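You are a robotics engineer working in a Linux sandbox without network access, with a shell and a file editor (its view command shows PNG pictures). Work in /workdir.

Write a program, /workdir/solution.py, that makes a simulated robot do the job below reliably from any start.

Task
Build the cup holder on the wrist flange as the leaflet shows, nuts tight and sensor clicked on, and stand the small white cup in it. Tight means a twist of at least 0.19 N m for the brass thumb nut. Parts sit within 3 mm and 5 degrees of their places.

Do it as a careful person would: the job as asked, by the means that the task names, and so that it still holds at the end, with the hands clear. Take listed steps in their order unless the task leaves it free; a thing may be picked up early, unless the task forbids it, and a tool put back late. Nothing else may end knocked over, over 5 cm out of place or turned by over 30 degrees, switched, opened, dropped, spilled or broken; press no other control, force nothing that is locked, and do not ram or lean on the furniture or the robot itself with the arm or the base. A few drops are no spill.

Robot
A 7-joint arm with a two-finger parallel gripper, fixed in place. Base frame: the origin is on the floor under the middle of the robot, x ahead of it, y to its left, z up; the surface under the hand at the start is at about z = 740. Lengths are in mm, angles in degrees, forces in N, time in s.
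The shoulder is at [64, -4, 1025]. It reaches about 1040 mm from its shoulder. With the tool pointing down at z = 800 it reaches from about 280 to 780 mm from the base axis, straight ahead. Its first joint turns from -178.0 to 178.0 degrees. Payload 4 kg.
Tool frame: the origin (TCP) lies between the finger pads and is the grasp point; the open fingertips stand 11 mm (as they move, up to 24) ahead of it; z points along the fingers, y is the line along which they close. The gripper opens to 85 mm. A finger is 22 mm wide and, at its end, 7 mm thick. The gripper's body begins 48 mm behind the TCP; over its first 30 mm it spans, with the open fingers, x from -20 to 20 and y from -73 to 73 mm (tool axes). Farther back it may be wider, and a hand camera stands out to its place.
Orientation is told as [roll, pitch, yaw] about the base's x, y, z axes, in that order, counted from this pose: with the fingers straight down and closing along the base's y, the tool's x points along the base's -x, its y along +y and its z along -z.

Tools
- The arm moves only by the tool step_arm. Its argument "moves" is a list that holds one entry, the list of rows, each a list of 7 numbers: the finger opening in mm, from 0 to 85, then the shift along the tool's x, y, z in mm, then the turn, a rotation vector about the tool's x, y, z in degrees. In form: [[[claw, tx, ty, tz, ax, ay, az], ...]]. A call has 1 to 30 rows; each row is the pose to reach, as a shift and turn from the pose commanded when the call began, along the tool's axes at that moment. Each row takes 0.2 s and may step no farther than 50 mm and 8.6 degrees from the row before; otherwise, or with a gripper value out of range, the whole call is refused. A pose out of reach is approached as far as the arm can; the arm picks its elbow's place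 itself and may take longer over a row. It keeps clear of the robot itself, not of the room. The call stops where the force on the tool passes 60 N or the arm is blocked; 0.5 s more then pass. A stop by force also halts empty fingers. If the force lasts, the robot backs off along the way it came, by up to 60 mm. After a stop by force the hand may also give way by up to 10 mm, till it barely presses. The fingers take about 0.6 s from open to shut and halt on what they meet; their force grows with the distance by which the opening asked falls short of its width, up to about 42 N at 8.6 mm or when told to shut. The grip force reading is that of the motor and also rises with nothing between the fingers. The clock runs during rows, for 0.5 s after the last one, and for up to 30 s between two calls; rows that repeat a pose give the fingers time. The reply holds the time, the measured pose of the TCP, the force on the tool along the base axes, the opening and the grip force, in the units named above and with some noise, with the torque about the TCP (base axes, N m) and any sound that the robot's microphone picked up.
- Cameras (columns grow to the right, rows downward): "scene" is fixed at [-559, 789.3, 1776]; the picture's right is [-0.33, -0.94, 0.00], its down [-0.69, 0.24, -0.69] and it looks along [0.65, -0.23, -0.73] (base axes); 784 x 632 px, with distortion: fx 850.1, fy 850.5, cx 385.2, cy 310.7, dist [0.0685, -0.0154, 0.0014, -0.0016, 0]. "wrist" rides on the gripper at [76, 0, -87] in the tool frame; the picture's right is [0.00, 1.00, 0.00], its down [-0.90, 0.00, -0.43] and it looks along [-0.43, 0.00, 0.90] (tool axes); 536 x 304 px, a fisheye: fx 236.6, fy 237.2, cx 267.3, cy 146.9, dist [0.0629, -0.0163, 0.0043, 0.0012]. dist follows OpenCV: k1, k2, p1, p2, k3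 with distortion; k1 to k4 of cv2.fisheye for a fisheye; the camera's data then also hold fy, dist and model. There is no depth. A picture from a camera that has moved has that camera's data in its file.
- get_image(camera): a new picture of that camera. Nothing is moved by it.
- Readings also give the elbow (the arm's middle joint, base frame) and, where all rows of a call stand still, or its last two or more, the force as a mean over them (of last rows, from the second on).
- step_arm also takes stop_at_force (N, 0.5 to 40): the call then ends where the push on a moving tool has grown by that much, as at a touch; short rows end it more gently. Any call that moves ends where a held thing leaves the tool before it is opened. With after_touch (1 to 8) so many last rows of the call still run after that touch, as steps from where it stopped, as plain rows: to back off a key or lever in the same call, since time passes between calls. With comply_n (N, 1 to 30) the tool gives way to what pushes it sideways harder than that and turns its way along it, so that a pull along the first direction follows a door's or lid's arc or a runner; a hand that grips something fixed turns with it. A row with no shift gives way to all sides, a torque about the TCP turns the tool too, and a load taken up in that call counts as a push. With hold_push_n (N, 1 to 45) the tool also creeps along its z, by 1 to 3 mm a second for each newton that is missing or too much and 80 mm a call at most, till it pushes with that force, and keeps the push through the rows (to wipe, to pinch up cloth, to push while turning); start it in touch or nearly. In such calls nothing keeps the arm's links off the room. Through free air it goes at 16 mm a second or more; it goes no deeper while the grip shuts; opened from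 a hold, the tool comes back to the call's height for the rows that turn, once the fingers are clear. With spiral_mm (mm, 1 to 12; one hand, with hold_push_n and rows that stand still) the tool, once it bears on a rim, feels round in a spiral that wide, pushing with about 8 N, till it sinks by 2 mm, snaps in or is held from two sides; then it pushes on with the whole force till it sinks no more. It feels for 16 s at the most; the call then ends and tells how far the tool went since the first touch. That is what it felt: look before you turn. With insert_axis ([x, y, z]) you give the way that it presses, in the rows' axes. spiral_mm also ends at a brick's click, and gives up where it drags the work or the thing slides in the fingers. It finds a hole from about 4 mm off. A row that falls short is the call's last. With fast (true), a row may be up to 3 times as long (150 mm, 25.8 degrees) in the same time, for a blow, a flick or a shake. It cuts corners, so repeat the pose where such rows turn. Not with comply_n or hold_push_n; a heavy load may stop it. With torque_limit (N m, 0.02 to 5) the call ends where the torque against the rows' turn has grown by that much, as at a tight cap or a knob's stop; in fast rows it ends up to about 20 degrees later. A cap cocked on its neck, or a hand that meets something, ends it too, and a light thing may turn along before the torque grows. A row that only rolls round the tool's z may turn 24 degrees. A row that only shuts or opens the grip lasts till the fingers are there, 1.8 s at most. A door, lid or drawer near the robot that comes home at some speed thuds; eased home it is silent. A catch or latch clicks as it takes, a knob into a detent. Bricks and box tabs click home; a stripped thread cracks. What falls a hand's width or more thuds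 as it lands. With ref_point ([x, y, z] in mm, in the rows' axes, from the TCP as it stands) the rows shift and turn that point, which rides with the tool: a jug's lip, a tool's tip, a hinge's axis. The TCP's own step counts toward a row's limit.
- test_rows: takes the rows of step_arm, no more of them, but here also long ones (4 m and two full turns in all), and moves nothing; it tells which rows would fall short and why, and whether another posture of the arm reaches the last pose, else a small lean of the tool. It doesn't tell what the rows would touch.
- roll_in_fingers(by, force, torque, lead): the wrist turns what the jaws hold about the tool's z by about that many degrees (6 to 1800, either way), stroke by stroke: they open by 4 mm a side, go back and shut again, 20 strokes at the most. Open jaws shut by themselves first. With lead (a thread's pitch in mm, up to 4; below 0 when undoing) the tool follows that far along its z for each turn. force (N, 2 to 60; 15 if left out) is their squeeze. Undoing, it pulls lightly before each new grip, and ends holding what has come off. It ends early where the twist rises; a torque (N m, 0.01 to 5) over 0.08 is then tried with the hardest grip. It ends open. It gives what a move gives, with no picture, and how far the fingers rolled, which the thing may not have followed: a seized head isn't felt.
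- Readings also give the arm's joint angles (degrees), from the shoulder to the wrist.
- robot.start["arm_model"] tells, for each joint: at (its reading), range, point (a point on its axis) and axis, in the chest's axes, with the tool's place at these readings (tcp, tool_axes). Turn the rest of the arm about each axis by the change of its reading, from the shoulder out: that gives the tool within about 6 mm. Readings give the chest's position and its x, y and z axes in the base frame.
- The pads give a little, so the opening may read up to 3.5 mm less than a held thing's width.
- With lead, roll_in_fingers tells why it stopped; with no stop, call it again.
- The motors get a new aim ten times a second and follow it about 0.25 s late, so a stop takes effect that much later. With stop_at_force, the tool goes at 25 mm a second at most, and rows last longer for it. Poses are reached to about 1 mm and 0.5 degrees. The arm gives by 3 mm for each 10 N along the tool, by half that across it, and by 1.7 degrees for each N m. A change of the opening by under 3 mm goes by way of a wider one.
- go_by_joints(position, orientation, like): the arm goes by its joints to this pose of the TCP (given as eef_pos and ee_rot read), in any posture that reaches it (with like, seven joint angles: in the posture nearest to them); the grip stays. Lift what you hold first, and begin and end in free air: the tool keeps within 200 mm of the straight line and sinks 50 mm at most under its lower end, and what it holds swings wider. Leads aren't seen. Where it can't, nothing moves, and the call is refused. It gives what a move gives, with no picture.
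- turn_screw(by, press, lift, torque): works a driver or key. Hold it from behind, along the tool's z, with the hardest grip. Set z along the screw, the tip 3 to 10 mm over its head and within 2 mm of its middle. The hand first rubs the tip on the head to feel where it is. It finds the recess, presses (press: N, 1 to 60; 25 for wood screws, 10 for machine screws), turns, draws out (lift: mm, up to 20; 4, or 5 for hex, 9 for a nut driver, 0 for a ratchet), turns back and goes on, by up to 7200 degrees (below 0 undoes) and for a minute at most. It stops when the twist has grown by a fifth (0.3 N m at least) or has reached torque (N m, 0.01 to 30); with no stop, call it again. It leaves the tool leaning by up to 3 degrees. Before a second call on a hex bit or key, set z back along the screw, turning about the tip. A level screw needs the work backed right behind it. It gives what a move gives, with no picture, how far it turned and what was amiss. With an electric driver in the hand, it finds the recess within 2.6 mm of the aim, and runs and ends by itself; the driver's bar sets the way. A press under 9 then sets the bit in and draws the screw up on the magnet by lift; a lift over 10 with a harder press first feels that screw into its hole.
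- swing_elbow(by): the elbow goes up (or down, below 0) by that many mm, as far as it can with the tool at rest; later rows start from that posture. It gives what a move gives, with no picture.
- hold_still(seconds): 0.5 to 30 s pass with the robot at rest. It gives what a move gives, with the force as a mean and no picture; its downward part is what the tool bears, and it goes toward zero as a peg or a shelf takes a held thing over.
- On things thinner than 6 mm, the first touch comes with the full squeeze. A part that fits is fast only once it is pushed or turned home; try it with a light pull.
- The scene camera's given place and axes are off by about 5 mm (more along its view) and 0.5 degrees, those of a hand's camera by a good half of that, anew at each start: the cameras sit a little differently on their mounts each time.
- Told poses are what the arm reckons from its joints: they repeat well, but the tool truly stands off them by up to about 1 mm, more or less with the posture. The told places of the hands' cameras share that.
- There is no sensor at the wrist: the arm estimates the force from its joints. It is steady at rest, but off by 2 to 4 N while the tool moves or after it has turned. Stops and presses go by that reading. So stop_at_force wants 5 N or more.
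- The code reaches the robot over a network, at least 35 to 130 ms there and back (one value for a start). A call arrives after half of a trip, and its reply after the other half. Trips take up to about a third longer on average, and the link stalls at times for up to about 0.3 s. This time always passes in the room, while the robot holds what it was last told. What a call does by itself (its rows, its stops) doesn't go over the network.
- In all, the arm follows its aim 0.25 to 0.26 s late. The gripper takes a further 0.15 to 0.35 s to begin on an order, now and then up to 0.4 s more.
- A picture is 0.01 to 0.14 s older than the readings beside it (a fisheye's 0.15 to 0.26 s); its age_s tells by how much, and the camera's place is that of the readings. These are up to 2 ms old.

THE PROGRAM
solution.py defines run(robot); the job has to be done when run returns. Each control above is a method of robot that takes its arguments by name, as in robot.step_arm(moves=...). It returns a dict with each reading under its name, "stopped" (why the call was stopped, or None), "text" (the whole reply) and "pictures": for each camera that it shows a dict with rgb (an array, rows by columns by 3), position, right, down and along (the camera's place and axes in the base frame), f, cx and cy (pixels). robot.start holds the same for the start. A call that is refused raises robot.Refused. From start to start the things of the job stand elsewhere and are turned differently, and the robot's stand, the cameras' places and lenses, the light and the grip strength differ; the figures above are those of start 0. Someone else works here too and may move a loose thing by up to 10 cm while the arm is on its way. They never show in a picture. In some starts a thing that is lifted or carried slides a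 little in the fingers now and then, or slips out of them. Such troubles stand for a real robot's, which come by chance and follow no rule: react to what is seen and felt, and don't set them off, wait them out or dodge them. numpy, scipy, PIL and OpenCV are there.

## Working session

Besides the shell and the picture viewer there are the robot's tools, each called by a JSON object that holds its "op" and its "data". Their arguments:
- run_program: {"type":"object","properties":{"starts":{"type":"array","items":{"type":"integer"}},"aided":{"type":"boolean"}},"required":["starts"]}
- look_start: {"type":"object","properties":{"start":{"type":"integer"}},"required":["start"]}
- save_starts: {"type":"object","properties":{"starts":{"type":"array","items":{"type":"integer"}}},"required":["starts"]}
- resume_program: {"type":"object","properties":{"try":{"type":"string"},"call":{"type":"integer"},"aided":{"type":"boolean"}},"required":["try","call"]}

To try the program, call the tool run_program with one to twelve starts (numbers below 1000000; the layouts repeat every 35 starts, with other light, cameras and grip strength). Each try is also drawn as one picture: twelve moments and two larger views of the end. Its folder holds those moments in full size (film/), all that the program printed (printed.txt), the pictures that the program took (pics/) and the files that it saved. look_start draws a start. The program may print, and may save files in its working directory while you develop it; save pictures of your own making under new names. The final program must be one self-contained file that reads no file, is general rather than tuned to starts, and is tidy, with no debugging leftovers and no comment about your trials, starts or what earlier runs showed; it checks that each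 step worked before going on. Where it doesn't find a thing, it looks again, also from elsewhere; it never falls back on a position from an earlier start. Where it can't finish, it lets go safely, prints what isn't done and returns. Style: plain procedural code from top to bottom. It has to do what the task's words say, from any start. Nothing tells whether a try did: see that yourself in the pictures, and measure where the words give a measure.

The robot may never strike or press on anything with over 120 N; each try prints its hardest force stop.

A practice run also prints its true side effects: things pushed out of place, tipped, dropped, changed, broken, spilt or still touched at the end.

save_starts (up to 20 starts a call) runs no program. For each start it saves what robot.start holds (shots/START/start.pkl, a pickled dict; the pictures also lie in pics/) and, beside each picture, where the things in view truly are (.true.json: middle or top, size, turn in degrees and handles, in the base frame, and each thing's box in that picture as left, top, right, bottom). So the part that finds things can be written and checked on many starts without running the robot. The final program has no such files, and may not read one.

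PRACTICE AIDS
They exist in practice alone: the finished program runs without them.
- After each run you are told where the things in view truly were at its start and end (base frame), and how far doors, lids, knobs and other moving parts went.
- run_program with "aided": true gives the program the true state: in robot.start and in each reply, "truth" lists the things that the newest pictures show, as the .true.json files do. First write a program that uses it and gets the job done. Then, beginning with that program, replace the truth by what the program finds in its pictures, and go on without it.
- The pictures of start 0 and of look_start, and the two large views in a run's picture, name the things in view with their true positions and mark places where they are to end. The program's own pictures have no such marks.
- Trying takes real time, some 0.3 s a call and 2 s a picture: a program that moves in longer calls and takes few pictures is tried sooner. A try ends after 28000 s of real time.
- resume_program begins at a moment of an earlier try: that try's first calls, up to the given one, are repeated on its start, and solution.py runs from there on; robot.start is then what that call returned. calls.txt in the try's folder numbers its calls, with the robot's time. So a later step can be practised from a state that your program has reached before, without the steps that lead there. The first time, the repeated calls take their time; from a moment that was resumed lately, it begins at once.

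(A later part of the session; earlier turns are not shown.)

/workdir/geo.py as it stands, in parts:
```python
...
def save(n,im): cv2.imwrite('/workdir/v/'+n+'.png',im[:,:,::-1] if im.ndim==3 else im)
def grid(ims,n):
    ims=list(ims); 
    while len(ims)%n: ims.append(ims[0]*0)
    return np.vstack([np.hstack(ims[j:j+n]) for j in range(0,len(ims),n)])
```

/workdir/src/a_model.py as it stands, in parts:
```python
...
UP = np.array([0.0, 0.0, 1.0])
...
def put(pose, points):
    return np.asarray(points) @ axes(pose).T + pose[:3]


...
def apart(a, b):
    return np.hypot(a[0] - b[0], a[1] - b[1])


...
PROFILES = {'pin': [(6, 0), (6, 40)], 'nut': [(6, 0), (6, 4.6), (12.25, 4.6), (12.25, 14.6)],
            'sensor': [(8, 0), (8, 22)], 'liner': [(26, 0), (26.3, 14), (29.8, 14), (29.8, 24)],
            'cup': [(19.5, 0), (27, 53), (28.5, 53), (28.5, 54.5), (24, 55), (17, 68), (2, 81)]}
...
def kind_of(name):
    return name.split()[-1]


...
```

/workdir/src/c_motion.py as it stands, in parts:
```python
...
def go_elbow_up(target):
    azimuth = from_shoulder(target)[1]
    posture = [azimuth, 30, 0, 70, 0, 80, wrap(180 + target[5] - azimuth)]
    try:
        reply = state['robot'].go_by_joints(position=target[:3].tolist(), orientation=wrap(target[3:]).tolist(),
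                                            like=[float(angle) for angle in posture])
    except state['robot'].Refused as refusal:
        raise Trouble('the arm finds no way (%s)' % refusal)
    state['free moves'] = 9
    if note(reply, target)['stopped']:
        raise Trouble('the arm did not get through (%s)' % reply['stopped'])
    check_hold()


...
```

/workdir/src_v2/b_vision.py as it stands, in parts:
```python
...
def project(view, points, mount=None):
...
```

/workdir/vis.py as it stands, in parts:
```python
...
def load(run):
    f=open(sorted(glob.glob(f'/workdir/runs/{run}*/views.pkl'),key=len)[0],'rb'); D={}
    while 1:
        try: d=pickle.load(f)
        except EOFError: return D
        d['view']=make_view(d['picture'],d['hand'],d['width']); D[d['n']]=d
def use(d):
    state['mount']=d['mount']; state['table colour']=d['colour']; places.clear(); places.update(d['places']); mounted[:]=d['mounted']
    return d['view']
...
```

View /workdir/start0/pics/000_scene.png

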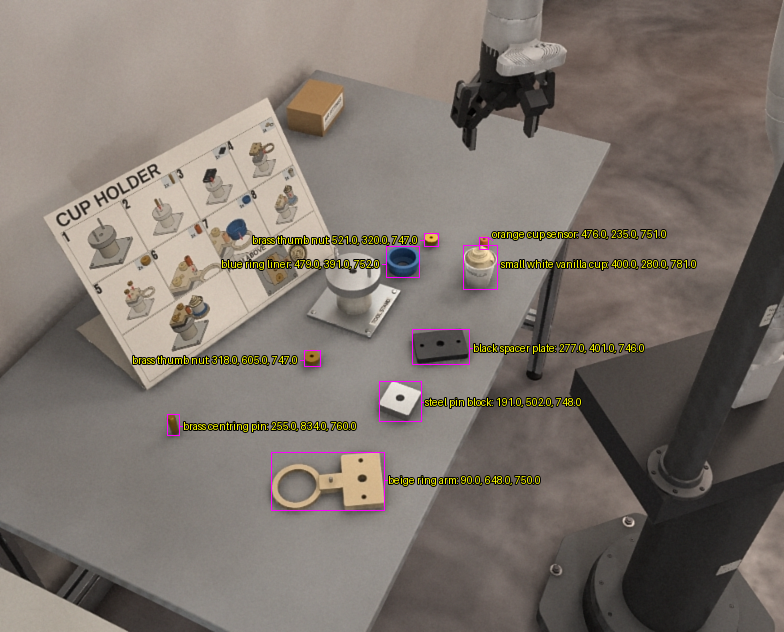

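```bash
cd /workdir && cat > t20.py <<'E'
from vis import *
ims=[]
for run in ('019_start2','019_start11'):
    D=load(run)
    for n,d in D.items():
        if not d['places'].get('pin') is None or d['held']:
            for name,p in d['places'].items():
                if abs(p[3])>5 and apart(p,d['hand'])<60:
                    v=use(d)
                    H=PROFILES[kind_of(name)][-1][1]
                    t=min([t for t in d['truth'] if t['name'].endswith(kind_of(name))] or [None],key=lambda t:apart(t['centre'],p) if t else 0)
                    print(run,n,name,p.round(1),put(p,H/2*UP).round(1),'hand z %.0f tilt %.0f'%(d['hand'][2],d['hand'][4]),t and (t['centre'],t['yaw'],t['tilt']))
E
python t20.py
```

```text
019_start2 22 pin [379.6 169.4 746.   90.    0.  208.3] [370.1 187.  746. ] hand z 916 tilt 0 ([371.0, 187.0, 746.0], -151.0, 90)
019_start2 23 pin [379.6 169.4 746.   90.    0.  208.3] [370.1 187.  746. ] hand z 917 tilt 0 ([371.0, 187.0, 746.0], -151.0, 90)
019_start2 24 pin [379.6 169.4 746.   90.    0.  208.3] [370.1 187.  746. ] hand z 917 tilt 0 ([371.0, 187.0, 746.0], -151.0, 90)
019_start2 25 pin [379.6 169.4 746.   90.    0.  208.3] [370.1 187.  746. ] hand z 807 tilt 0 ([371.0, 187.0, 746.0], -151.0, 90)
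019_start2 26 pin [379.6 169.4 746.   90.    0.  208.3] [370.1 187.  746. ] hand z 766 tilt 0 ([371.0, 187.0, 746.0], -151.0, 90)
019_start2 27 pin [366.3 182.9 746.   90.    0.  121.2] [383.4 193.3 746. ] hand z 917 tilt 0 ([383.0, 194.0, 746.0], 121.0, 90)
019_start2 28 pin [366.3 182.9 746.   90.    0.  121.2] [383.4 193.3 746. ] hand z 917 tilt 0 ([383.0, 194.0, 746.0], 121.0, 90)
019_start2 29 pin [366.3 182.9 746.   90.    0.  121.2] [383.4 193.3 746. ] hand z 917 tilt -0 ([383.0, 194.0, 746.0], 121.0, 90)
019_start2 30 pin [366.3 182.9 746.   90.    0.  121.2] [383.4 193.3 746. ] hand z 806 tilt 0 ([458.0, 157.0, 746.0], 134.0, 90)
019_start2 31 pin [366.3 182.9 746.   90.    0.  121.2] [383.4 193.3 746. ] hand z 767 tilt 0 ([458.0, 157.0, 746.0], 134.0, 90)
019_start2 37 first nut [586.7 265.7 752.2  90.    0.   27. ] [590.  259.2 752.2] hand z 917 tilt 0 ([582.0, 254.0, 753.0], 28.0, 90)
019_start2 38 first nut [586.7 265.7 752.2  90.    0.   27. ] [590.  259.2 752.2] hand z 916 tilt -0 ([582.0, 254.0, 753.0], 28.0, 90)
019_start2 39 first nut [578.7 260.5 752.2  90.    0.   27. ] [582.  254.  752.2] hand z 917 tilt -30 ([582.0, 254.0, 753.0], 28.0, 90)
019_start2 40 first nut [578.7 260.5 752.2  90.    0.   27. ] [582.  254.  752.2] hand z 808 tilt -30 ([582.0, 254.0, 753.0], 28.0, 90)
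019_start2 41 first nut [578.7 260.5 752.2  90.    0.   27. ] [582.  254.  752.2] hand z 768 tilt -30 ([582.0, 254.0, 753.0], 28.0, 90)
019_start2 42 first nut [573.  279.4 754.6 180.    0.  299.1] [573.  279.4 747.3] hand z 917 tilt 0 ([573.0, 277.0, 747.0], -137.0, 180)
019_start2 43 first nut [573.  279.4 754.6 180.    0.  299.1] [573.  279.4 747.3] hand z 917 tilt 0 ([573.0, 277.0, 747.0], -137.0, 180)
019_start2 44 first nut [573.  277.  754.6 180.    0.  299.1] [573.  277.  747.3] hand z 917 tilt 60 ([573.0, 277.0, 747.0], -137.0, 180)
019_start2 45 first nut [573.  277.  754.6 180.    0.  299.1] [573.  277.  747.3] hand z 804 tilt 60 ([573.0, 277.0, 747.0], -137.0, 180)
019_start2 46 first nut [573.  277.  754.6 180.    0.  299.1] [573.  277.  747.3] hand z 764 tilt 60 ([573.0, 277.0, 747.0], -137.0, 180)
019_start2 47 first nut [559.  265.9 752.2  90.    0.  208.2] [555.6 272.4 752.2] hand z 917 tilt 0 ([555.0, 271.0, 753.0], -152.0, 90)
019_start2 48 first nut [559.  265.9 752.2  90.    0.  208.2] [555.6 272.4 752.2] hand z 916 tilt -0 ([555.0, 271.0, 753.0], -152.0, 90)
019_start2 49 first nut [559.  265.9 752.2  90.    0.  208.2] [555.6 272.4 752.2] hand z 917 tilt 0 ([555.0, 271.0, 753.0], -152.0, 90)
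019_start2 50 first nut [559.  265.9 752.2  90.    0.  208.2] [555.6 272.4 752.2] hand z 808 tilt 0 ([555.0, 271.0, 753.0], -152.0, 90)
019_start2 51 first nut [559.  265.9 752.2  90.    0.  208.2] [555.6 272.4 752.2] hand z 769 tilt 0 ([555.0, 271.0, 753.0], -152.0, 90)
019_start2 52 first nut [545.2 279.8 752.2  90.    0.  120. ] [551.5 283.5 752.2] hand z 916 tilt 0 ([552.0, 282.0, 753.0], 120.0, 90)
019_start2 53 first nut [545.2 279.8 752.2  90.    0.  120. ] [551.5 283.5 752.2] hand z 917 tilt -0 ([552.0, 282.0, 753.0], 120.0, 90)
019_start2 54 first nut [545.2 279.8 752.2  90.    0.  120. ] [551.5 283.5 752.2] hand z 917 tilt -0 ([552.0, 282.0, 753.0], 120.0, 90)
019_start2 55 first nut [545.2 279.8 752.2  90.    0.  120. ] [551.5 283.5 752.2] hand z 808 tilt -0 ([552.0, 282.0, 753.0], 120.0, 90)
019_start2 56 first nut [545.2 279.8 752.2  90.    0.  120. ] [551.5 283.5 752.2] hand z 768 tilt 0 ([552.0, 282.0, 753.0], 120.0, 90)
019_start2 57 first nut [545.5 279.5 752.2  90.    0.  120. ] [551.8 283.2 752.2] hand z 917 tilt 0 ([552.0, 282.0, 752.0], 120.0, 90)
019_start2 58 first nut [545.5 279.5 752.2  90.    0.  120. ] [551.8 283.2 752.2] hand z 917 tilt 0 ([552.0, 282.0, 752.0], 120.0, 90)
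019_start2 59 first nut [545.5 279.5 752.2  90.    0.  120. ] [551.8 283.2 752.2] hand z 917 tilt 0 ([552.0, 282.0, 752.0], 120.0, 90)
019_start2 60 first nut [545.5 279.5 752.2  90.    0.  120. ] [551.8 283.2 752.2] hand z 808 tilt -0 ([552.0, 282.0, 752.0], 120.0, 90)
019_start2 61 first nut [545.5 279.5 752.2  90.    0.  120. ] [551.8 283.2 752.2] hand z 768 tilt -0 ([552.0, 282.0, 752.0], 120.0, 90)
019_start2 62 first nut [544.9 279.3 752.2  90.    0.  120.2] [551.3 283.  752.2] hand z 917 tilt -0 ([551.0, 282.0, 752.0], 120.0, 90)
019_start2 63 first nut [544.9 279.3 752.2  90.    0.  120.2] [551.3 283.  752.2] hand z 917 tilt 0 ([551.0, 282.0, 752.0], 120.0, 90)
019_start2 69 sensor [337.8 294.7 748.   90.    0.  271.8] [326.8 294.4 748. ] hand z 917 tilt -0 ([326.0, 296.0, 748.0], -88.0, 90)
019_start2 70 sensor [337.8 294.7 748.   90.    0.  271.8] [326.8 294.4 748. ] hand z 917 tilt -0 ([326.0, 296.0, 748.0], -88.0, 90)
019_start2 71 sensor [337.8 294.7 748.   90.    0.  271.8] [326.8 294.4 748. ] hand z 917 tilt -0 ([326.0, 296.0, 748.0], -88.0, 90)
019_start2 72 sensor [337.8 294.7 748.   90.    0.  271.8] [326.8 294.4 748. ] hand z 807 tilt -0 ([326.0, 296.0, 748.0], -88.0, 90)
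019_start2 73 sensor [337.8 294.7 748.   90.    0.  271.8] [326.8 294.4 748. ] hand z 766 tilt 0 ([326.0, 296.0, 748.0], -88.0, 90)
019_start2 74 sensor [337.4 295.3 748.   90.    0.  316.6] [329.8 287.3 748. ] hand z 917 tilt 0 ([330.0, 286.0, 748.0], -43.0, 90)
019_start2 75 sensor [337.4 295.3 748.   90.    0.  316.6] [329.8 287.3 748. ] hand z 917 tilt 0 ([330.0, 286.0, 748.0], -43.0, 90)
019_start2 76 sensor [337.4 295.3 748.   90.    0.  316.6] [329.8 287.3 748. ] hand z 917 tilt 0 ([330.0, 286.0, 748.0], -43.0, 90)
019_start2 77 sensor [337.4 295.3 748.   90.    0.  316.6] [329.8 287.3 748. ] hand z 806 tilt 0 ([330.0, 286.0, 748.0], -43.0, 90)
019_start2 78 sensor [337.4 295.3 748.   90.    0.  316.6] [329.8 287.3 748. ] hand z 767 tilt 0 ([330.0, 286.0, 748.0], -43.0, 90)
019_start2 79 sensor [324.  280.7 748.   90.    0.  316.8] [316.5 272.7 748. ] hand z 917 tilt 0 ([315.0, 272.0, 748.0], -43.0, 90)
019_start2 80 sensor [324.  280.7 748.   90.    0.  316.8] [316.5 272.7 748. ] hand z 917 tilt 0 ([315.0, 272.0, 748.0], -43.0, 90)
019_start2 81 sensor [324.  280.7 748.   90.    0.  316.8] [316.5 272.7 748. ] hand z 917 tilt 0 ([315.0, 272.0, 748.0], -43.0, 90)
019_start2 82 sensor [324.  280.7 748.   90.    0.  316.8] [316.5 272.7 748. ] hand z 806 tilt 0 ([315.0, 272.0, 748.0], -43.0, 90)
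019_start2 83 sensor [324.  280.7 748.   90.    0.  316.8] [316.5 272.7 748. ] hand z 766 tilt 0 ([315.0, 272.0, 748.0], -43.0, 90)
019_start2 84 sensor [309.9 267.4 748.   90.    0.  317.2] [302.5 259.3 748. ] hand z 915 tilt 0 ([302.0, 257.0, 748.0], -43.0, 90)
019_start2 85 sensor [309.9 267.4 748.   90.    0.  317.2] [302.5 259.3 748. ] hand z 917 tilt 0 ([302.0, 257.0, 748.0], -43.0, 90)
019_start2 86 sensor [309.9 267.4 748.   90.    0.  317.2] [302.5 259.3 748. ] hand z 917 tilt -0 ([302.0, 257.0, 748.0], -43.0, 90)
019_start2 87 sensor [309.9 267.4 748.   90.    0.  317.2] [302.5 259.3 748. ] hand z 806 tilt -0 ([302.0, 257.0, 748.0], -43.0, 90)
019_start2 88 sensor [309.9 267.4 748.   90.    0.  317.2] [302.5 259.3 748. ] hand z 766 tilt -0 ([302.0, 257.0, 748.0], -43.0, 90)
019_start2 89 sensor [310.  267.2 748.   90.    0.  317.2] [302.5 259.1 748. ] hand z 917 tilt -0 ([301.0, 258.0, 748.0], -43.0, 90)
019_start2 90 sensor [310.  267.2 748.   90.    0.  317.2] [302.5 259.1 748. ] hand z 917 tilt 0 ([301.0, 258.0, 748.0], -43.0, 90)
019_start2 91 sensor [310.  267.2 748.   90.    0.  317.2] [302.5 259.1 748. ] hand z 916 tilt 0 ([301.0, 258.0, 748.0], -43.0, 90)
019_start2 92 sensor [310.  267.2 748.   90.    0.  317.2] [302.5 259.1 748. ] hand z 806 tilt 0 ([301.0, 258.0, 748.0], -43.0, 90)
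019_start2 93 sensor [310.  267.2 748.   90.    0.  317.2] [302.5 259.1 748. ] hand z 766 tilt 0 ([301.0, 258.0, 748.0], -43.0, 90)
019_start2 94 sensor [309.7 267.5 748.   90.    0.  316.9] [302.2 259.4 748. ] hand z 916 tilt -0 ([301.0, 257.0, 748.0], -44.0, 90)
019_start2 95 sensor [309.7 267.5 748.   90.    0.  316.9] [302.2 259.4 748. ] hand z 917 tilt 0 ([301.0, 257.0, 748.0], -44.0, 90)
019_start2 96 sensor [309.7 267.5 748.   90.    0.  316.9] [302.2 259.4 748. ] hand z 917 tilt 0 ([301.0, 257.0, 748.0], -44.0, 90)
019_start2 97 sensor [309.7 267.5 748.   90.    0.  316.9] [302.2 259.4 748. ] hand z 806 tilt 0 ([301.0, 257.0, 748.0], -44.0, 90)
019_start2 98 sensor [309.7 267.5 748.   90.    0.  316.9] [302.2 259.4 748. ] hand z 767 tilt 0 ([301.0, 257.0, 748.0], -44.0, 90)
019_start2 99 sensor [309.8 266.8 748.   90.    0.  316.8] [302.2 258.7 748. ] hand z 917 tilt -0 ([302.0, 256.0, 748.0], -43.0, 90)
019_start2 100 sensor [309.8 266.8 748.   90.    0.  316.8] [302.2 258.7 748. ] hand z 917 tilt 0 ([302.0, 256.0, 748.0], -43.0, 90)
019_start2 101 sensor [309.8 266.8 748.   90.    0.  316.8] [302.2 258.7 748. ] hand z 917 tilt 0 ([302.0, 256.0, 748.0], -43.0, 90)
019_start2 102 sensor [309.8 266.8 748.   90.    0.  316.8] [302.2 258.7 748. ] hand z 806 tilt 0 ([302.0, 256.0, 748.0], -43.0, 90)
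019_start2 103 sensor [309.8 266.8 748.   90.    0.  316.8] [302.2 258.7 748. ] hand z 766 tilt 0 ([302.0, 256.0, 748.0], -43.0, 90)
019_start2 104 sensor [310.1 266.7 748.   90.    0.  317.2] [302.6 258.6 748. ] hand z 917 tilt 0 ([301.0, 257.0, 748.0], -43.0, 90)
019_start2 105 sensor [310.1 266.7 748.   90.    0.  317.2] [302.6 258.6 748. ] hand z 917 tilt 0 ([301.0, 257.0, 748.0], -43.0, 90)
019_start2 111 liner [226.4 378.7 765.2  75.    0.   66.1] [236.9 374.  768.3] hand z 917 tilt 0 ([242.0, 376.0, 769.0], -117.0, 78)
019_start2 112 liner [226.4 378.7 765.2  75.    0.   66.1] [236.9 374.  768.3] hand z 917 tilt -0 ([242.0, 376.0, 769.0], -117.0, 78)
019_start2 113 liner [231.4 380.7 765.2  75.    0.   66.1] [242.  376.  768.3] hand z 917 tilt -0 ([242.0, 376.0, 769.0], -117.0, 78)
019_start2 114 liner [231.4 380.7 765.2  75.    0.   66.1] [242.  376.  768.3] hand z 821 tilt -0 ([242.0, 376.0, 769.0], -117.0, 78)
019_start2 115 liner [231.4 380.7 765.2  75.    0.   66.1] [242.  376.  768.3] hand z 781 tilt -0 ([242.0, 376.0, 769.0], -117.0, 78)
019_start2 116 liner [253.6 378.  765.2  75.    0.  332.6] [248.2 367.7 768.3] hand z 917 tilt 0 ([244.0, 370.0, 769.0], 149.0, 78)
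019_start2 117 liner [253.6 378.  765.2  75.    0.  332.6] [248.2 367.7 768.3] hand z 916 tilt -0 ([244.0, 370.0, 769.0], 149.0, 78)
019_start2 118 liner [249.3 380.3 765.2  75.    0.  332.6] [244.  370.  768.3] hand z 917 tilt -0 ([244.0, 370.0, 769.0], 149.0, 78)
019_start2 119 liner [249.3 380.3 765.2  75.    0.  332.6] [244.  370.  768.3] hand z 822 tilt -0 ([244.0, 370.0, 769.0], 149.0, 78)
019_start2 120 liner [249.3 380.3 765.2  75.    0.  332.6] [244.  370.  768.3] hand z 781 tilt -0 ([244.0, 370.0, 769.0], 149.0, 78)
019_start2 121 liner [240.2 364.5 765.2  75.    0.  333.6] [235.1 354.1 768.3] hand z 917 tilt 0 ([235.0, 354.0, 769.0], 151.0, 78)
019_start2 122 liner [240.2 364.5 765.2  75.    0.  333.6] [235.1 354.1 768.3] hand z 917 tilt -0 ([235.0, 354.0, 769.0], 151.0, 78)
019_start2 123 liner [240.2 364.5 765.2  75.    0.  333.6] [235.1 354.1 768.3] hand z 917 tilt 0 ([235.0, 354.0, 769.0], 151.0, 78)
019_start2 124 liner [240.2 364.5 765.2  75.    0.  333.6] [235.1 354.1 768.3] hand z 821 tilt 0 ([235.0, 354.0, 769.0], 151.0, 78)
019_start2 125 liner [240.2 364.5 765.2  75.    0.  333.6] [235.1 354.1 768.3] hand z 781 tilt 0 ([235.0, 354.0, 769.0], 151.0, 78)
019_start2 126 liner [226.6 350.3 765.2  75.    0.  334.5] [221.6 339.8 768.3] hand z 916 tilt 0 ([226.0, 337.0, 769.0], 152.0, 78)
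019_start2 127 liner [226.6 350.3 765.2  75.    0.  334.5] [221.6 339.8 768.3] hand z 917 tilt -0 ([226.0, 337.0, 769.0], 152.0, 78)
019_start2 128 liner [231.  347.5 765.2  75.    0.  334.5] [226.  337.  768.3] hand z 916 tilt -0 ([226.0, 337.0, 769.0], 152.0, 78)
019_start2 129 liner [231.  347.5 765.2  75.    0.  334.5] [226.  337.  768.3] hand z 821 tilt 0 ([226.0, 337.0, 769.0], 152.0, 78)
019_start2 130 liner [231.  347.5 765.2  75.    0.  334.5] [226.  337.  768.3] hand z 781 tilt 0 ([226.0, 337.0, 769.0], 152.0, 78)
019_start2 131 liner [226.6 350.5 765.2  75.    0.  334.3] [221.6 340.  768.3] hand z 917 tilt 0 ([224.0, 338.0, 769.0], 151.0, 78)
019_start2 132 liner [226.6 350.5 765.2  75.    0.  334.3] [221.6 340.  768.3] hand z 917 tilt 0 ([224.0, 338.0, 769.0], 151.0, 78)
019_start2 133 liner [226.6 350.5 765.2  75.    0.  334.3] [221.6 340.  768.3] hand z 917 tilt -0 ([224.0, 338.0, 769.0], 151.0, 78)
019_start2 134 liner [226.6 350.5 765.2  75.    0.  334.3] [221.6 340.  768.3] hand z 821 tilt 0 ([224.0, 338.0, 769.0], 151.0, 78)
019_start2 135 liner [226.6 350.5 765.2  75.    0.  334.3] [221.6 340.  768.3] hand z 781 tilt 0 ([224.0, 338.0, 769.0], 151.0, 78)
019_start2 136 liner [226.1 350.8 765.2  75.    0.  334.6] [221.2 340.4 768.3] hand z 917 tilt 0 ([225.0, 338.0, 769.0], 148.0, 78)
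019_start2 137 liner [226.1 350.8 765.2  75.    0.  334.6] [221.2 340.4 768.3] hand z 917 tilt 0 ([225.0, 338.0, 769.0], 148.0, 78)
019_start2 138 liner [230.  348.5 765.2  75.    0.  334.6] [225.  338.  768.3] hand z 917 tilt 0 ([225.0, 338.0, 769.0], 148.0, 78)
019_start2 139 liner [230.  348.5 765.2  75.    0.  334.6] [225.  338.  768.3] hand z 822 tilt 0 ([225.0, 338.0, 769.0], 148.0, 78)
019_start2 140 liner [230.  348.5 765.2  75.    0.  334.6] [225.  338.  768.3] hand z 781 tilt 0 ([225.0, 338.0, 769.0], 148.0, 78)
019_start2 141 liner [226.5 351.  765.2  75.    0.  334.1] [221.5 340.6 768.3] hand z 917 tilt 0 ([239.0, 367.0, 752.0], 112.0, 0)
019_start2 142 liner [226.5 351.  765.2  75.    0.  334.1] [221.5 340.6 768.3] hand z 917 tilt 0 ([239.0, 367.0, 752.0], 112.0, 0)
019_start2 148 cup [477.5 155.4 759.9  81.    0.  155.8] [493.9 191.9 766.2] hand z 917 tilt 0 ([497.0, 191.0, 766.0], -24.0, 81)
019_start2 149 cup [477.5 155.4 759.9  81.    0.  155.8] [493.9 191.9 766.2] hand z 916 tilt -0 ([497.0, 191.0, 766.0], -24.0, 81)
019_start2 150 cup [477.5 155.4 759.9  81.    0.  155.8] [493.9 191.9 766.2] hand z 917 tilt -20 ([497.0, 191.0, 766.0], -24.0, 81)
019_start2 151 cup [477.5 155.4 759.9  81.    0.  155.8] [493.9 191.9 766.2] hand z 819 tilt -20 ([497.0, 191.0, 766.0], -24.0, 81)
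019_start2 152 cup [477.5 155.4 759.9  81.    0.  155.8] [493.9 191.9 766.2] hand z 779 tilt -20 ([497.0, 191.0, 766.0], -24.0, 81)
019_start11 35 liner [164.5 392.  765.2  75.    0.   75.9] [175.8 389.2 768.3] hand z 916 tilt 0 ([178.0, 393.0, 769.0], 73.0, 78)
019_start11 36 liner [164.5 392.  765.2  75.    0.   75.9] [175.8 389.2 768.3] hand z 917 tilt 0 ([178.0, 393.0, 769.0], 73.0, 78)
019_start11 37 liner [166.8 395.8 765.2  75.    0.   75.9] [178.  393.  768.3] hand z 917 tilt 0 ([178.0, 393.0, 769.0], 73.0, 78)
019_start11 38 liner [166.8 395.8 765.2  75.    0.   75.9] [178.  393.  768.3] hand z 821 tilt 0 ([178.0, 393.0, 769.0], 73.0, 78)
019_start11 39 liner [166.8 395.8 765.2  75.    0.   75.9] [178.  393.  768.3] hand z 781 tilt 0 ([178.0, 393.0, 769.0], 73.0, 78)
019_start11 40 liner [178.6 378.2 765.2  75.    0.  343.5] [175.3 367.  768.3] hand z 917 tilt -0 ([181.0, 365.0, 769.0], -21.0, 78)
019_start11 41 liner [178.6 378.2 765.2  75.    0.  343.5] [175.3 367.  768.3] hand z 917 tilt 0 ([181.0, 365.0, 769.0], -21.0, 78)
019_start11 42 liner [184.3 376.1 765.2  75.    0.  343.5] [181.  365.  768.3] hand z 917 tilt 0 ([181.0, 365.0, 769.0], -21.0, 78)
019_start11 43 liner [184.3 376.1 765.2  75.    0.  343.5] [181.  365.  768.3] hand z 821 tilt 0 ([181.0, 365.0, 769.0], -21.0, 78)
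019_start11 44 liner [184.3 376.1 765.2  75.    0.  343.5] [181.  365.  768.3] hand z 781 tilt 0 ([181.0, 365.0, 769.0], -21.0, 78)
019_start11 45 liner [178.4 350.6 765.2  75.    0.  342.3] [174.9 339.5 768.3] hand z 917 tilt 0 ([178.0, 338.0, 769.0], -23.0, 78)
019_start11 46 liner [178.4 350.6 765.2  75.    0.  342.3] [174.9 339.5 768.3] hand z 916 tilt 0 ([178.0, 338.0, 769.0], -23.0, 78)
019_start11 47 liner [178.4 350.6 765.2  75.    0.  342.3] [174.9 339.5 768.3] hand z 917 tilt 0 ([178.0, 338.0, 769.0], -23.0, 78)
019_start11 48 liner [178.4 350.6 765.2  75.    0.  342.3] [174.9 339.5 768.3] hand z 821 tilt 0 ([178.0, 338.0, 769.0], -23.0, 78)
019_start11 49 liner [178.4 350.6 765.2  75.    0.  342.3] [174.9 339.5 768.3] hand z 782 tilt 0 ([178.0, 338.0, 769.0], -23.0, 78)
019_start11 50 liner [164.4 336.3 765.2  75.    0.  343.7] [161.1 325.1 768.3] hand z 917 tilt 0 ([161.0, 327.0, 768.0], -32.0, 75)
019_start11 51 liner [164.4 336.3 765.2  75.    0.  343.7] [161.1 325.1 768.3] hand z 917 tilt -0 ([161.0, 327.0, 768.0], -32.0, 75)
019_start11 52 liner [164.4 336.3 765.2  75.    0.  343.7] [161.1 325.1 768.3] hand z 917 tilt -0 ([161.0, 327.0, 768.0], -32.0, 75)
019_start11 53 liner [164.4 336.3 765.2  75.    0.  343.7] [161.1 325.1 768.3] hand z 820 tilt 0 ([161.0, 327.0, 768.0], -32.0, 75)
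019_start11 54 liner [164.4 336.3 765.2  75.    0.  343.7] [161.1 325.1 768.3] hand z 781 tilt 0 ([161.0, 327.0, 768.0], -32.0, 75)
019_start11 55 liner [164.5 337.2 765.2  75.    0.  343.5] [161.2 326.  768.3] hand z 917 tilt 0 ([161.0, 326.0, 769.0], -29.0, 78)
019_start11 56 liner [164.5 337.2 765.2  75.    0.  343.5] [161.2 326.  768.3] hand z 917 tilt 0 ([161.0, 326.0, 769.0], -29.0, 78)
019_start11 57 liner [164.5 337.2 765.2  75.    0.  343.5] [161.2 326.  768.3] hand z 917 tilt -0 ([161.0, 326.0, 769.0], -29.0, 78)
019_start11 58 liner [164.5 337.2 765.2  75.    0.  343.5] [161.2 326.  768.3] hand z 822 tilt -0 ([161.0, 326.0, 769.0], -29.0, 78)
019_start11 59 liner [164.5 337.2 765.2  75.    0.  343.5] [161.2 326.  768.3] hand z 781 tilt -0 ([161.0, 326.0, 769.0], -29.0, 78)
019_start11 60 liner [163.7 336.7 765.2  75.    0.  343.6] [160.4 325.5 768.3] hand z 917 tilt -0 ([166.0, 322.0, 768.0], -28.0, 80)
019_start11 61 liner [163.7 336.7 765.2  75.    0.  343.6] [160.4 325.5 768.3] hand z 917 tilt -0 ([166.0, 322.0, 768.0], -28.0, 80)
019_start11 62 liner [169.3 333.1 765.2  75.    0.  343.6] [166.  322.  768.3] hand z 917 tilt 0 ([166.0, 322.0, 768.0], -28.0, 80)
019_start11 63 liner [169.3 333.1 765.2  75.    0.  343.6] [166.  322.  768.3] hand z 821 tilt 0 ([166.0, 322.0, 768.0], -28.0, 80)
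019_start11 64 liner [169.3 333.1 765.2  75.    0.  343.6] [166.  322.  768.3] hand z 781 tilt 0 ([166.0, 322.0, 768.0], -28.0, 80)
019_start11 65 liner [178.3 322.7 765.2  75.    0.  341. ] [174.5 311.8 768.3] hand z 917 tilt 0 ([176.0, 312.0, 769.0], -38.0, 78)
019_start11 66 liner [178.3 322.7 765.2  75.    0.  341. ] [174.5 311.8 768.3] hand z 917 tilt 0 ([176.0, 312.0, 769.0], -38.0, 78)
019_start11 67 liner [178.3 322.7 765.2  75.    0.  341. ] [174.5 311.8 768.3] hand z 917 tilt -0 ([176.0, 312.0, 769.0], -38.0, 78)
019_start11 68 liner [178.3 322.7 765.2  75.    0.  341. ] [174.5 311.8 768.3] hand z 822 tilt 0 ([176.0, 312.0, 769.0], -38.0, 78)
019_start11 69 liner [178.3 322.7 765.2  75.    0.  341. ] [174.5 311.8 768.3] hand z 781 tilt 0 ([176.0, 312.0, 769.0], -38.0, 78)
019_start11 70 liner [177.1 322.5 765.2  75.    0.  340.8] [173.3 311.6 768.3] hand z 917 tilt -0 ([170.0, 313.0, 769.0], -35.0, 78)
019_start11 71 liner [177.1 322.5 765.2  75.    0.  340.8] [173.3 311.6 768.3] hand z 917 tilt 0 ([170.0, 313.0, 769.0], -35.0, 78)
019_start11 77 cup [302.4 281.5 759.9  81.    0.  364.9] [305.8 241.6 766.2] hand z 917 tilt 0 ([306.0, 241.0, 766.0], 15.0, 81)
019_start11 78 cup [302.4 281.5 759.9  81.    0.  364.9] [305.8 241.6 766.2] hand z 918 tilt -0 ([306.0, 241.0, 766.0], 15.0, 81)
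```

```bash
cd /workdir && cat > t21.py <<'E'
from vis import *
def cr(d,name,size=300,half=None):
    v=use(d); p=d['places'].get(name)
    k=kind_of(name)
    t=min([t for t in d['truth'] if t['name'].endswith(k)],key=lambda t:apart(t['centre'],d['hand']))
    c=project(v,np.array(t['centre'],float)); R=max(t['size'])*.8
    s=v['f']*R/np.linalg.norm(v['position']-t['centre'])
    kk=size/2/s
    M=np.array([[kk,0,size/2-kk*c[0]],[0,kk,size/2-kk*c[1]]]); im=cv2.warpAffine(v['rgb'],M,(size,size),flags=cv2.INTER_CUBIC).clip(0,255).astype(np.uint8)
    cv2.putText(im,'%d %s t%d x%.1f'%(d['n'],k,t['tilt'],kk),(4,14),0,.5,(0,255,255),1); return im
D=load('019_start2')
ims=[cr(D[n],name,250) for name,ns in (('pin',(22,23,25,26,27,28)),('first nut',(37,38,40,47,48,50)),('first nut',(32,33,42,43,45,46)),('sensor',(69,70,72,74,75,77)),('liner',(111,112,114,116,117,119)),('cup',(148,149,150,151,152,143))) for n in ns]
geo.save('fallen',geo.grid(ims,6))
E
python t21.py
```

```text
(no output)
```

View /workdir/v/fallen.png

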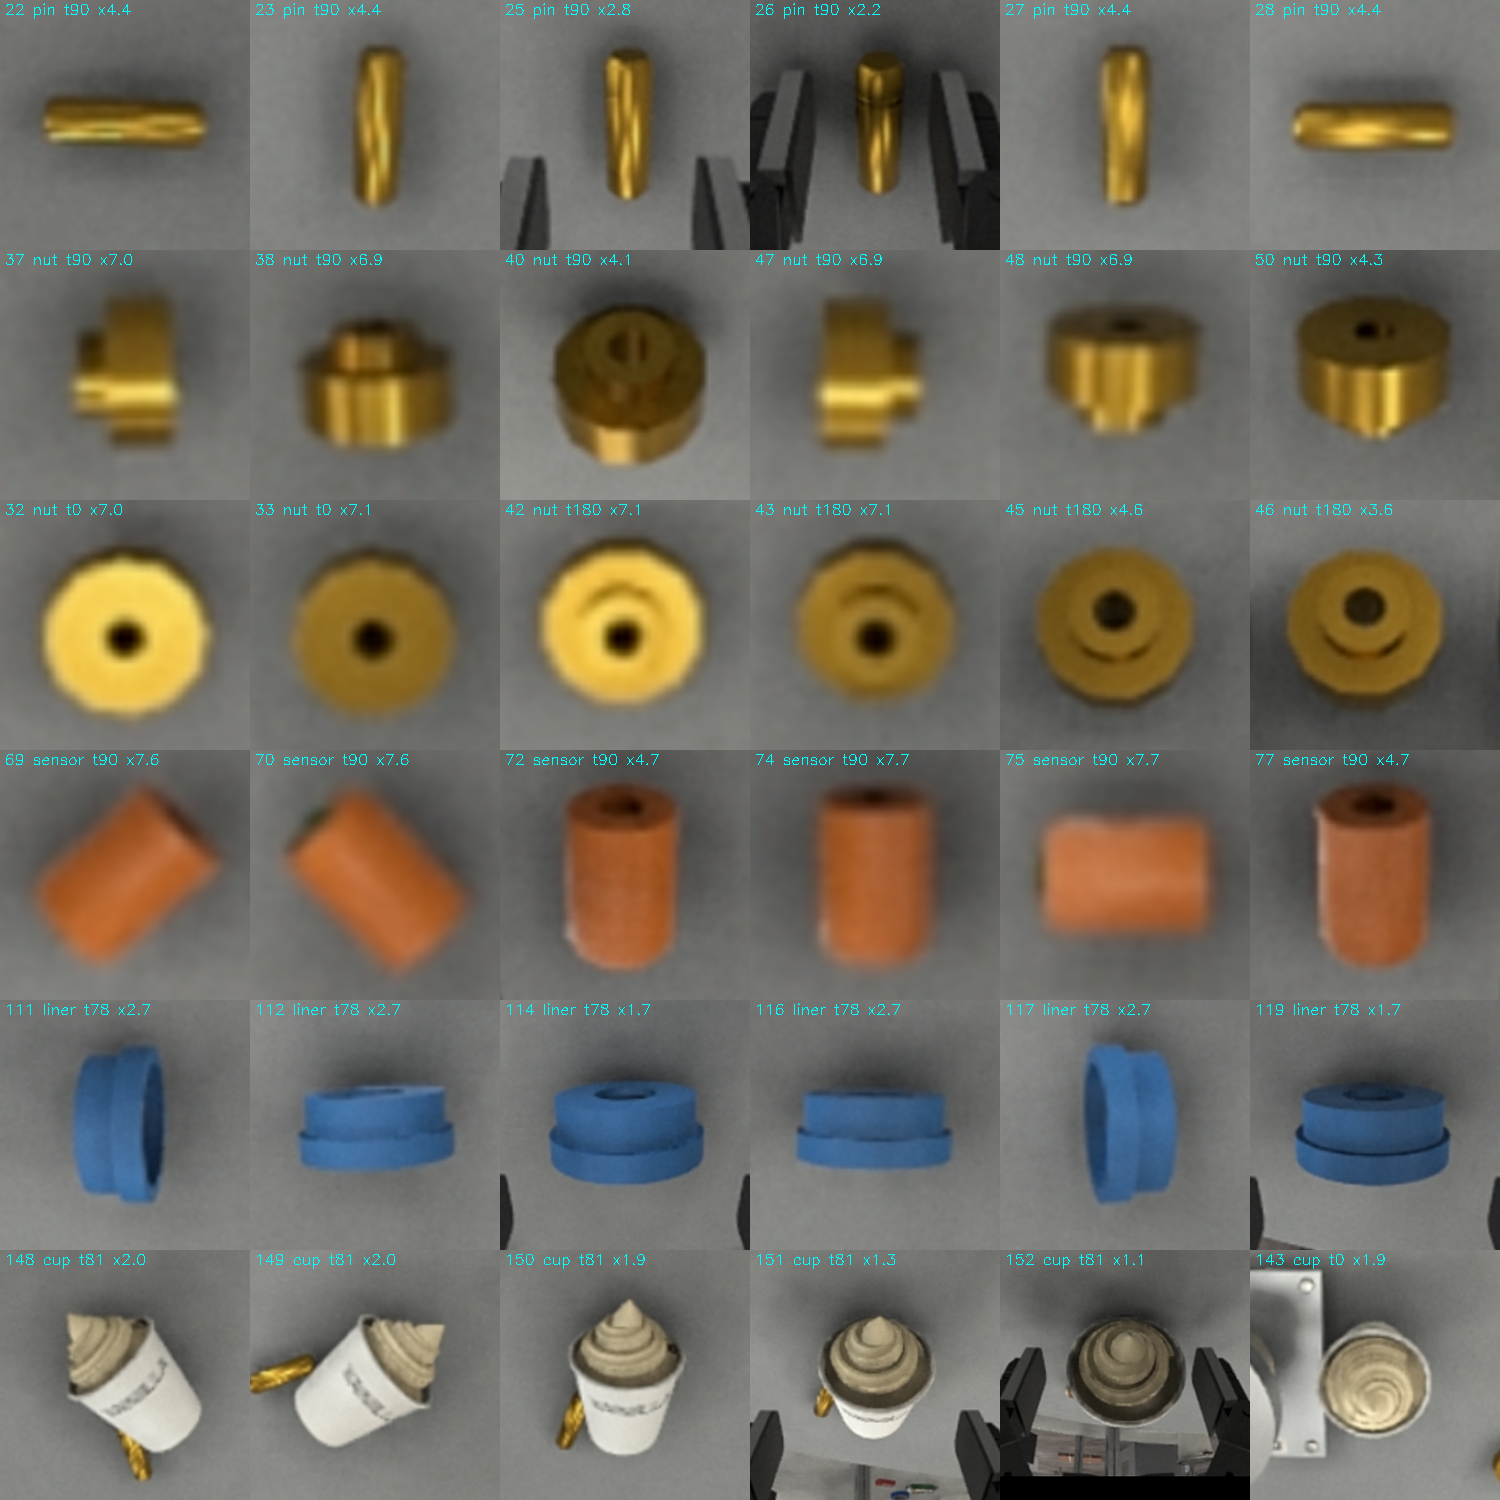

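```bash
cd /workdir && cat > t22.py <<'E'
from vis import *
exec(open('t21.py').read().split("D=load")[0])
ims=[]
for run in ('017_start3','017_start12','017_start19','017_start31','017_start8','019_start2'):
    D=load(run)
    for name in ('pin','sensor'):
        L=[d for d in D.values() if name in d['places'] and name not in d['mounted'] and apart(d['places'][name],d['hand'])<20 and d['truth'] and abs(d['places'][name][3])<5 and any(t['name'].endswith(name) for t in d['truth'])]
        hi=[d for d in L if d['hand'][2]>880][:1]; lo=[d for d in L if d['hand'][2]<860][:1]
        H=[d for d in D.values() if d['held'] and d['held']['name']==name and d['hand'][2]>840][:1]
        for d in (hi+lo+H+hi*3)[:3]: ims.append(cr(d,name,250))
geo.save('ends',geo.grid(ims,6))
E
python t22.py
```

```text
(no output)
```

View /workdir/v/ends.png

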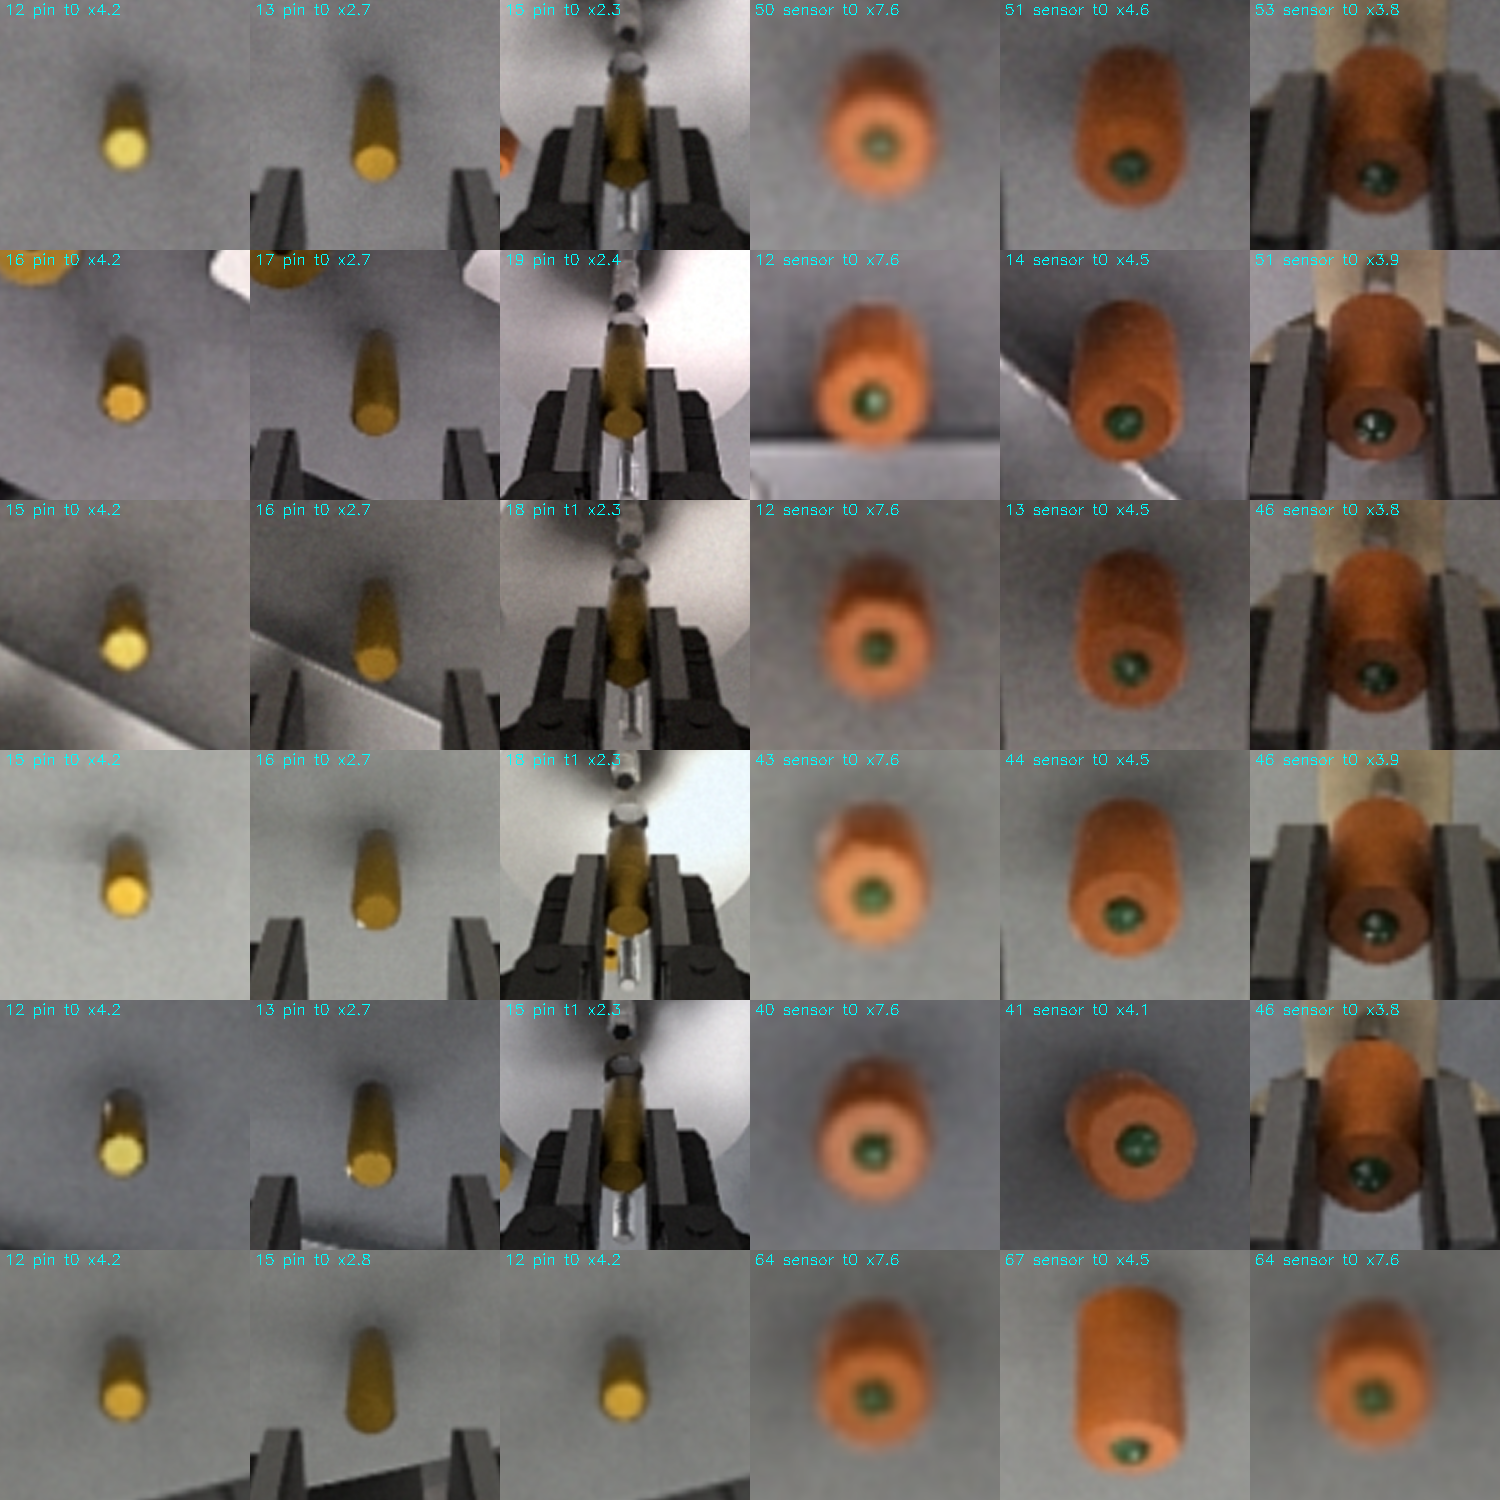

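```bash
cd /workdir && cat > t23.py <<'E'
from vis import *
exec(open('t21.py').read().split("D=load")[0])
ims=[]
for run in sorted(glob.glob('runs/01[89]*')):
    try: D=load(run[5:])
    except Exception as e: print(run,e); continue
    for d in D.values():
        for t in d['truth'] or []:
            if t['name'].endswith('pin') and t['tilt']>45 and apart(t['centre'],d['hand'])<100:
                print(run,d['n'],t['centre'],t['yaw'],t['tilt'],d['hand'].round())
                if d['hand'][2]<860 or len(ims)<0: ims.append(cr(d,'pin',500))
geo.save('ends',geo.grid(ims[:6],3))
E
python t23.py; ls pics runs/005_start0 runs/005_start0/pics | head -50
```

```text
runs/018_start11 list index out of range
runs/018_start13 list index out of range
runs/018_start14 list index out of range
runs/018_start16 list index out of range
runs/018_start17 list index out of range
runs/018_start2 list index out of range
runs/018_start28 list index out of range
runs/018_start3 list index out of range
runs/018_start4 list index out of range
runs/018_start5 list index out of range
runs/018_start7 list index out of range
runs/018_start9 list index out of range
runs/019_start2 22 [371.0, 187.0, 746.0] -151.0 90 [ 370.  187.  916.    0.    0. -149.]
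runs/019_start2 23 [371.0, 187.0, 746.0] -151.0 90 [371. 187. 917.   0.   0. -59.]
runs/019_start2 24 [371.0, 187.0, 746.0] -151.0 90 [368. 191. 917.   0.   0. -62.]
runs/019_start2 25 [371.0, 187.0, 746.0] -151.0 90 [368. 191. 807.   0.   0. -62.]
runs/019_start2 26 [371.0, 187.0, 746.0] -151.0 90 [368. 192. 766.   0.   0. -62.]
runs/019_start2 27 [383.0, 194.0, 746.0] 121.0 90 [ 384.  194.  917.    0.    0. -149.]
runs/019_start2 28 [383.0, 194.0, 746.0] 121.0 90 [383. 194. 917.   0.   0. -59.]
runs/019_start2 29 [383.0, 194.0, 746.0] 121.0 90 [ 388.  196.  917.   -0.   -0. -149.]
runs/019_start2 30 [458.0, 157.0, 746.0] 134.0 90 [ 387.  196.  806.   -0.    0. -149.]
runs/019_start2 31 [458.0, 157.0, 746.0] 134.0 90 [ 387.  196.  767.   -0.    0. -149.]
runs/019_start2 148 [451.0, 164.0, 746.0] 134.0 90 [ 493.  192.  917.    0.    0. -156.]
runs/019_start2 149 [451.0, 164.0, 746.0] 134.0 90 [494. 192. 916.   0.  -0. -66.]
runs/019_start2 150 [451.0, 164.0, 746.0] 134.0 90 [ 500.  207.  917.    0.  -20. -114.]
runs/019_start2 151 [451.0, 164.0, 746.0] 134.0 90 [ 500.  206.  819.    0.  -20. -114.]
runs/019_start2 152 [451.0, 164.0, 746.0] 134.0 90 [ 500.  207.  779.    0.  -20. -114.]
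runs/019_start2 153 [448.0, 166.0, 746.0] 135.0 90 [ 490.  198.  917.    0.    0. -155.]
runs/019_start2 154 [448.0, 166.0, 746.0] 135.0 90 [490. 198. 916.   0.   0. -65.]
pics:

runs/005_start0:
calls.txt
film
film.png
log.pkl
pics
printed.txt
solution.py

runs/005_start0/pics:
000_scene.json
000_scene.png
000_wrist.json
000_wrist.png
003_wrist.json
003_wrist.png
007_wrist.json
007_wrist.png
011_wrist.json
011_wrist.png
014_wrist.json
014_wrist.png
018_wrist.json
018_wrist.png
022_wrist.json
022_wrist.png
025_wrist.json
025_wrist.png
029_wrist.json
029_wrist.png
033_wrist.json
033_wrist.png
036_wrist.json
036_wrist.png
040_wrist.json
040_wrist.png
044_wrist.json
044_wrist.png
050_wrist.json
050_wrist.png
052_scene.json
052_scene.png
056_wrist.json
056_wrist.png
059_scene.json
059_scene.png
063_wrist.json
063_wrist.png
```

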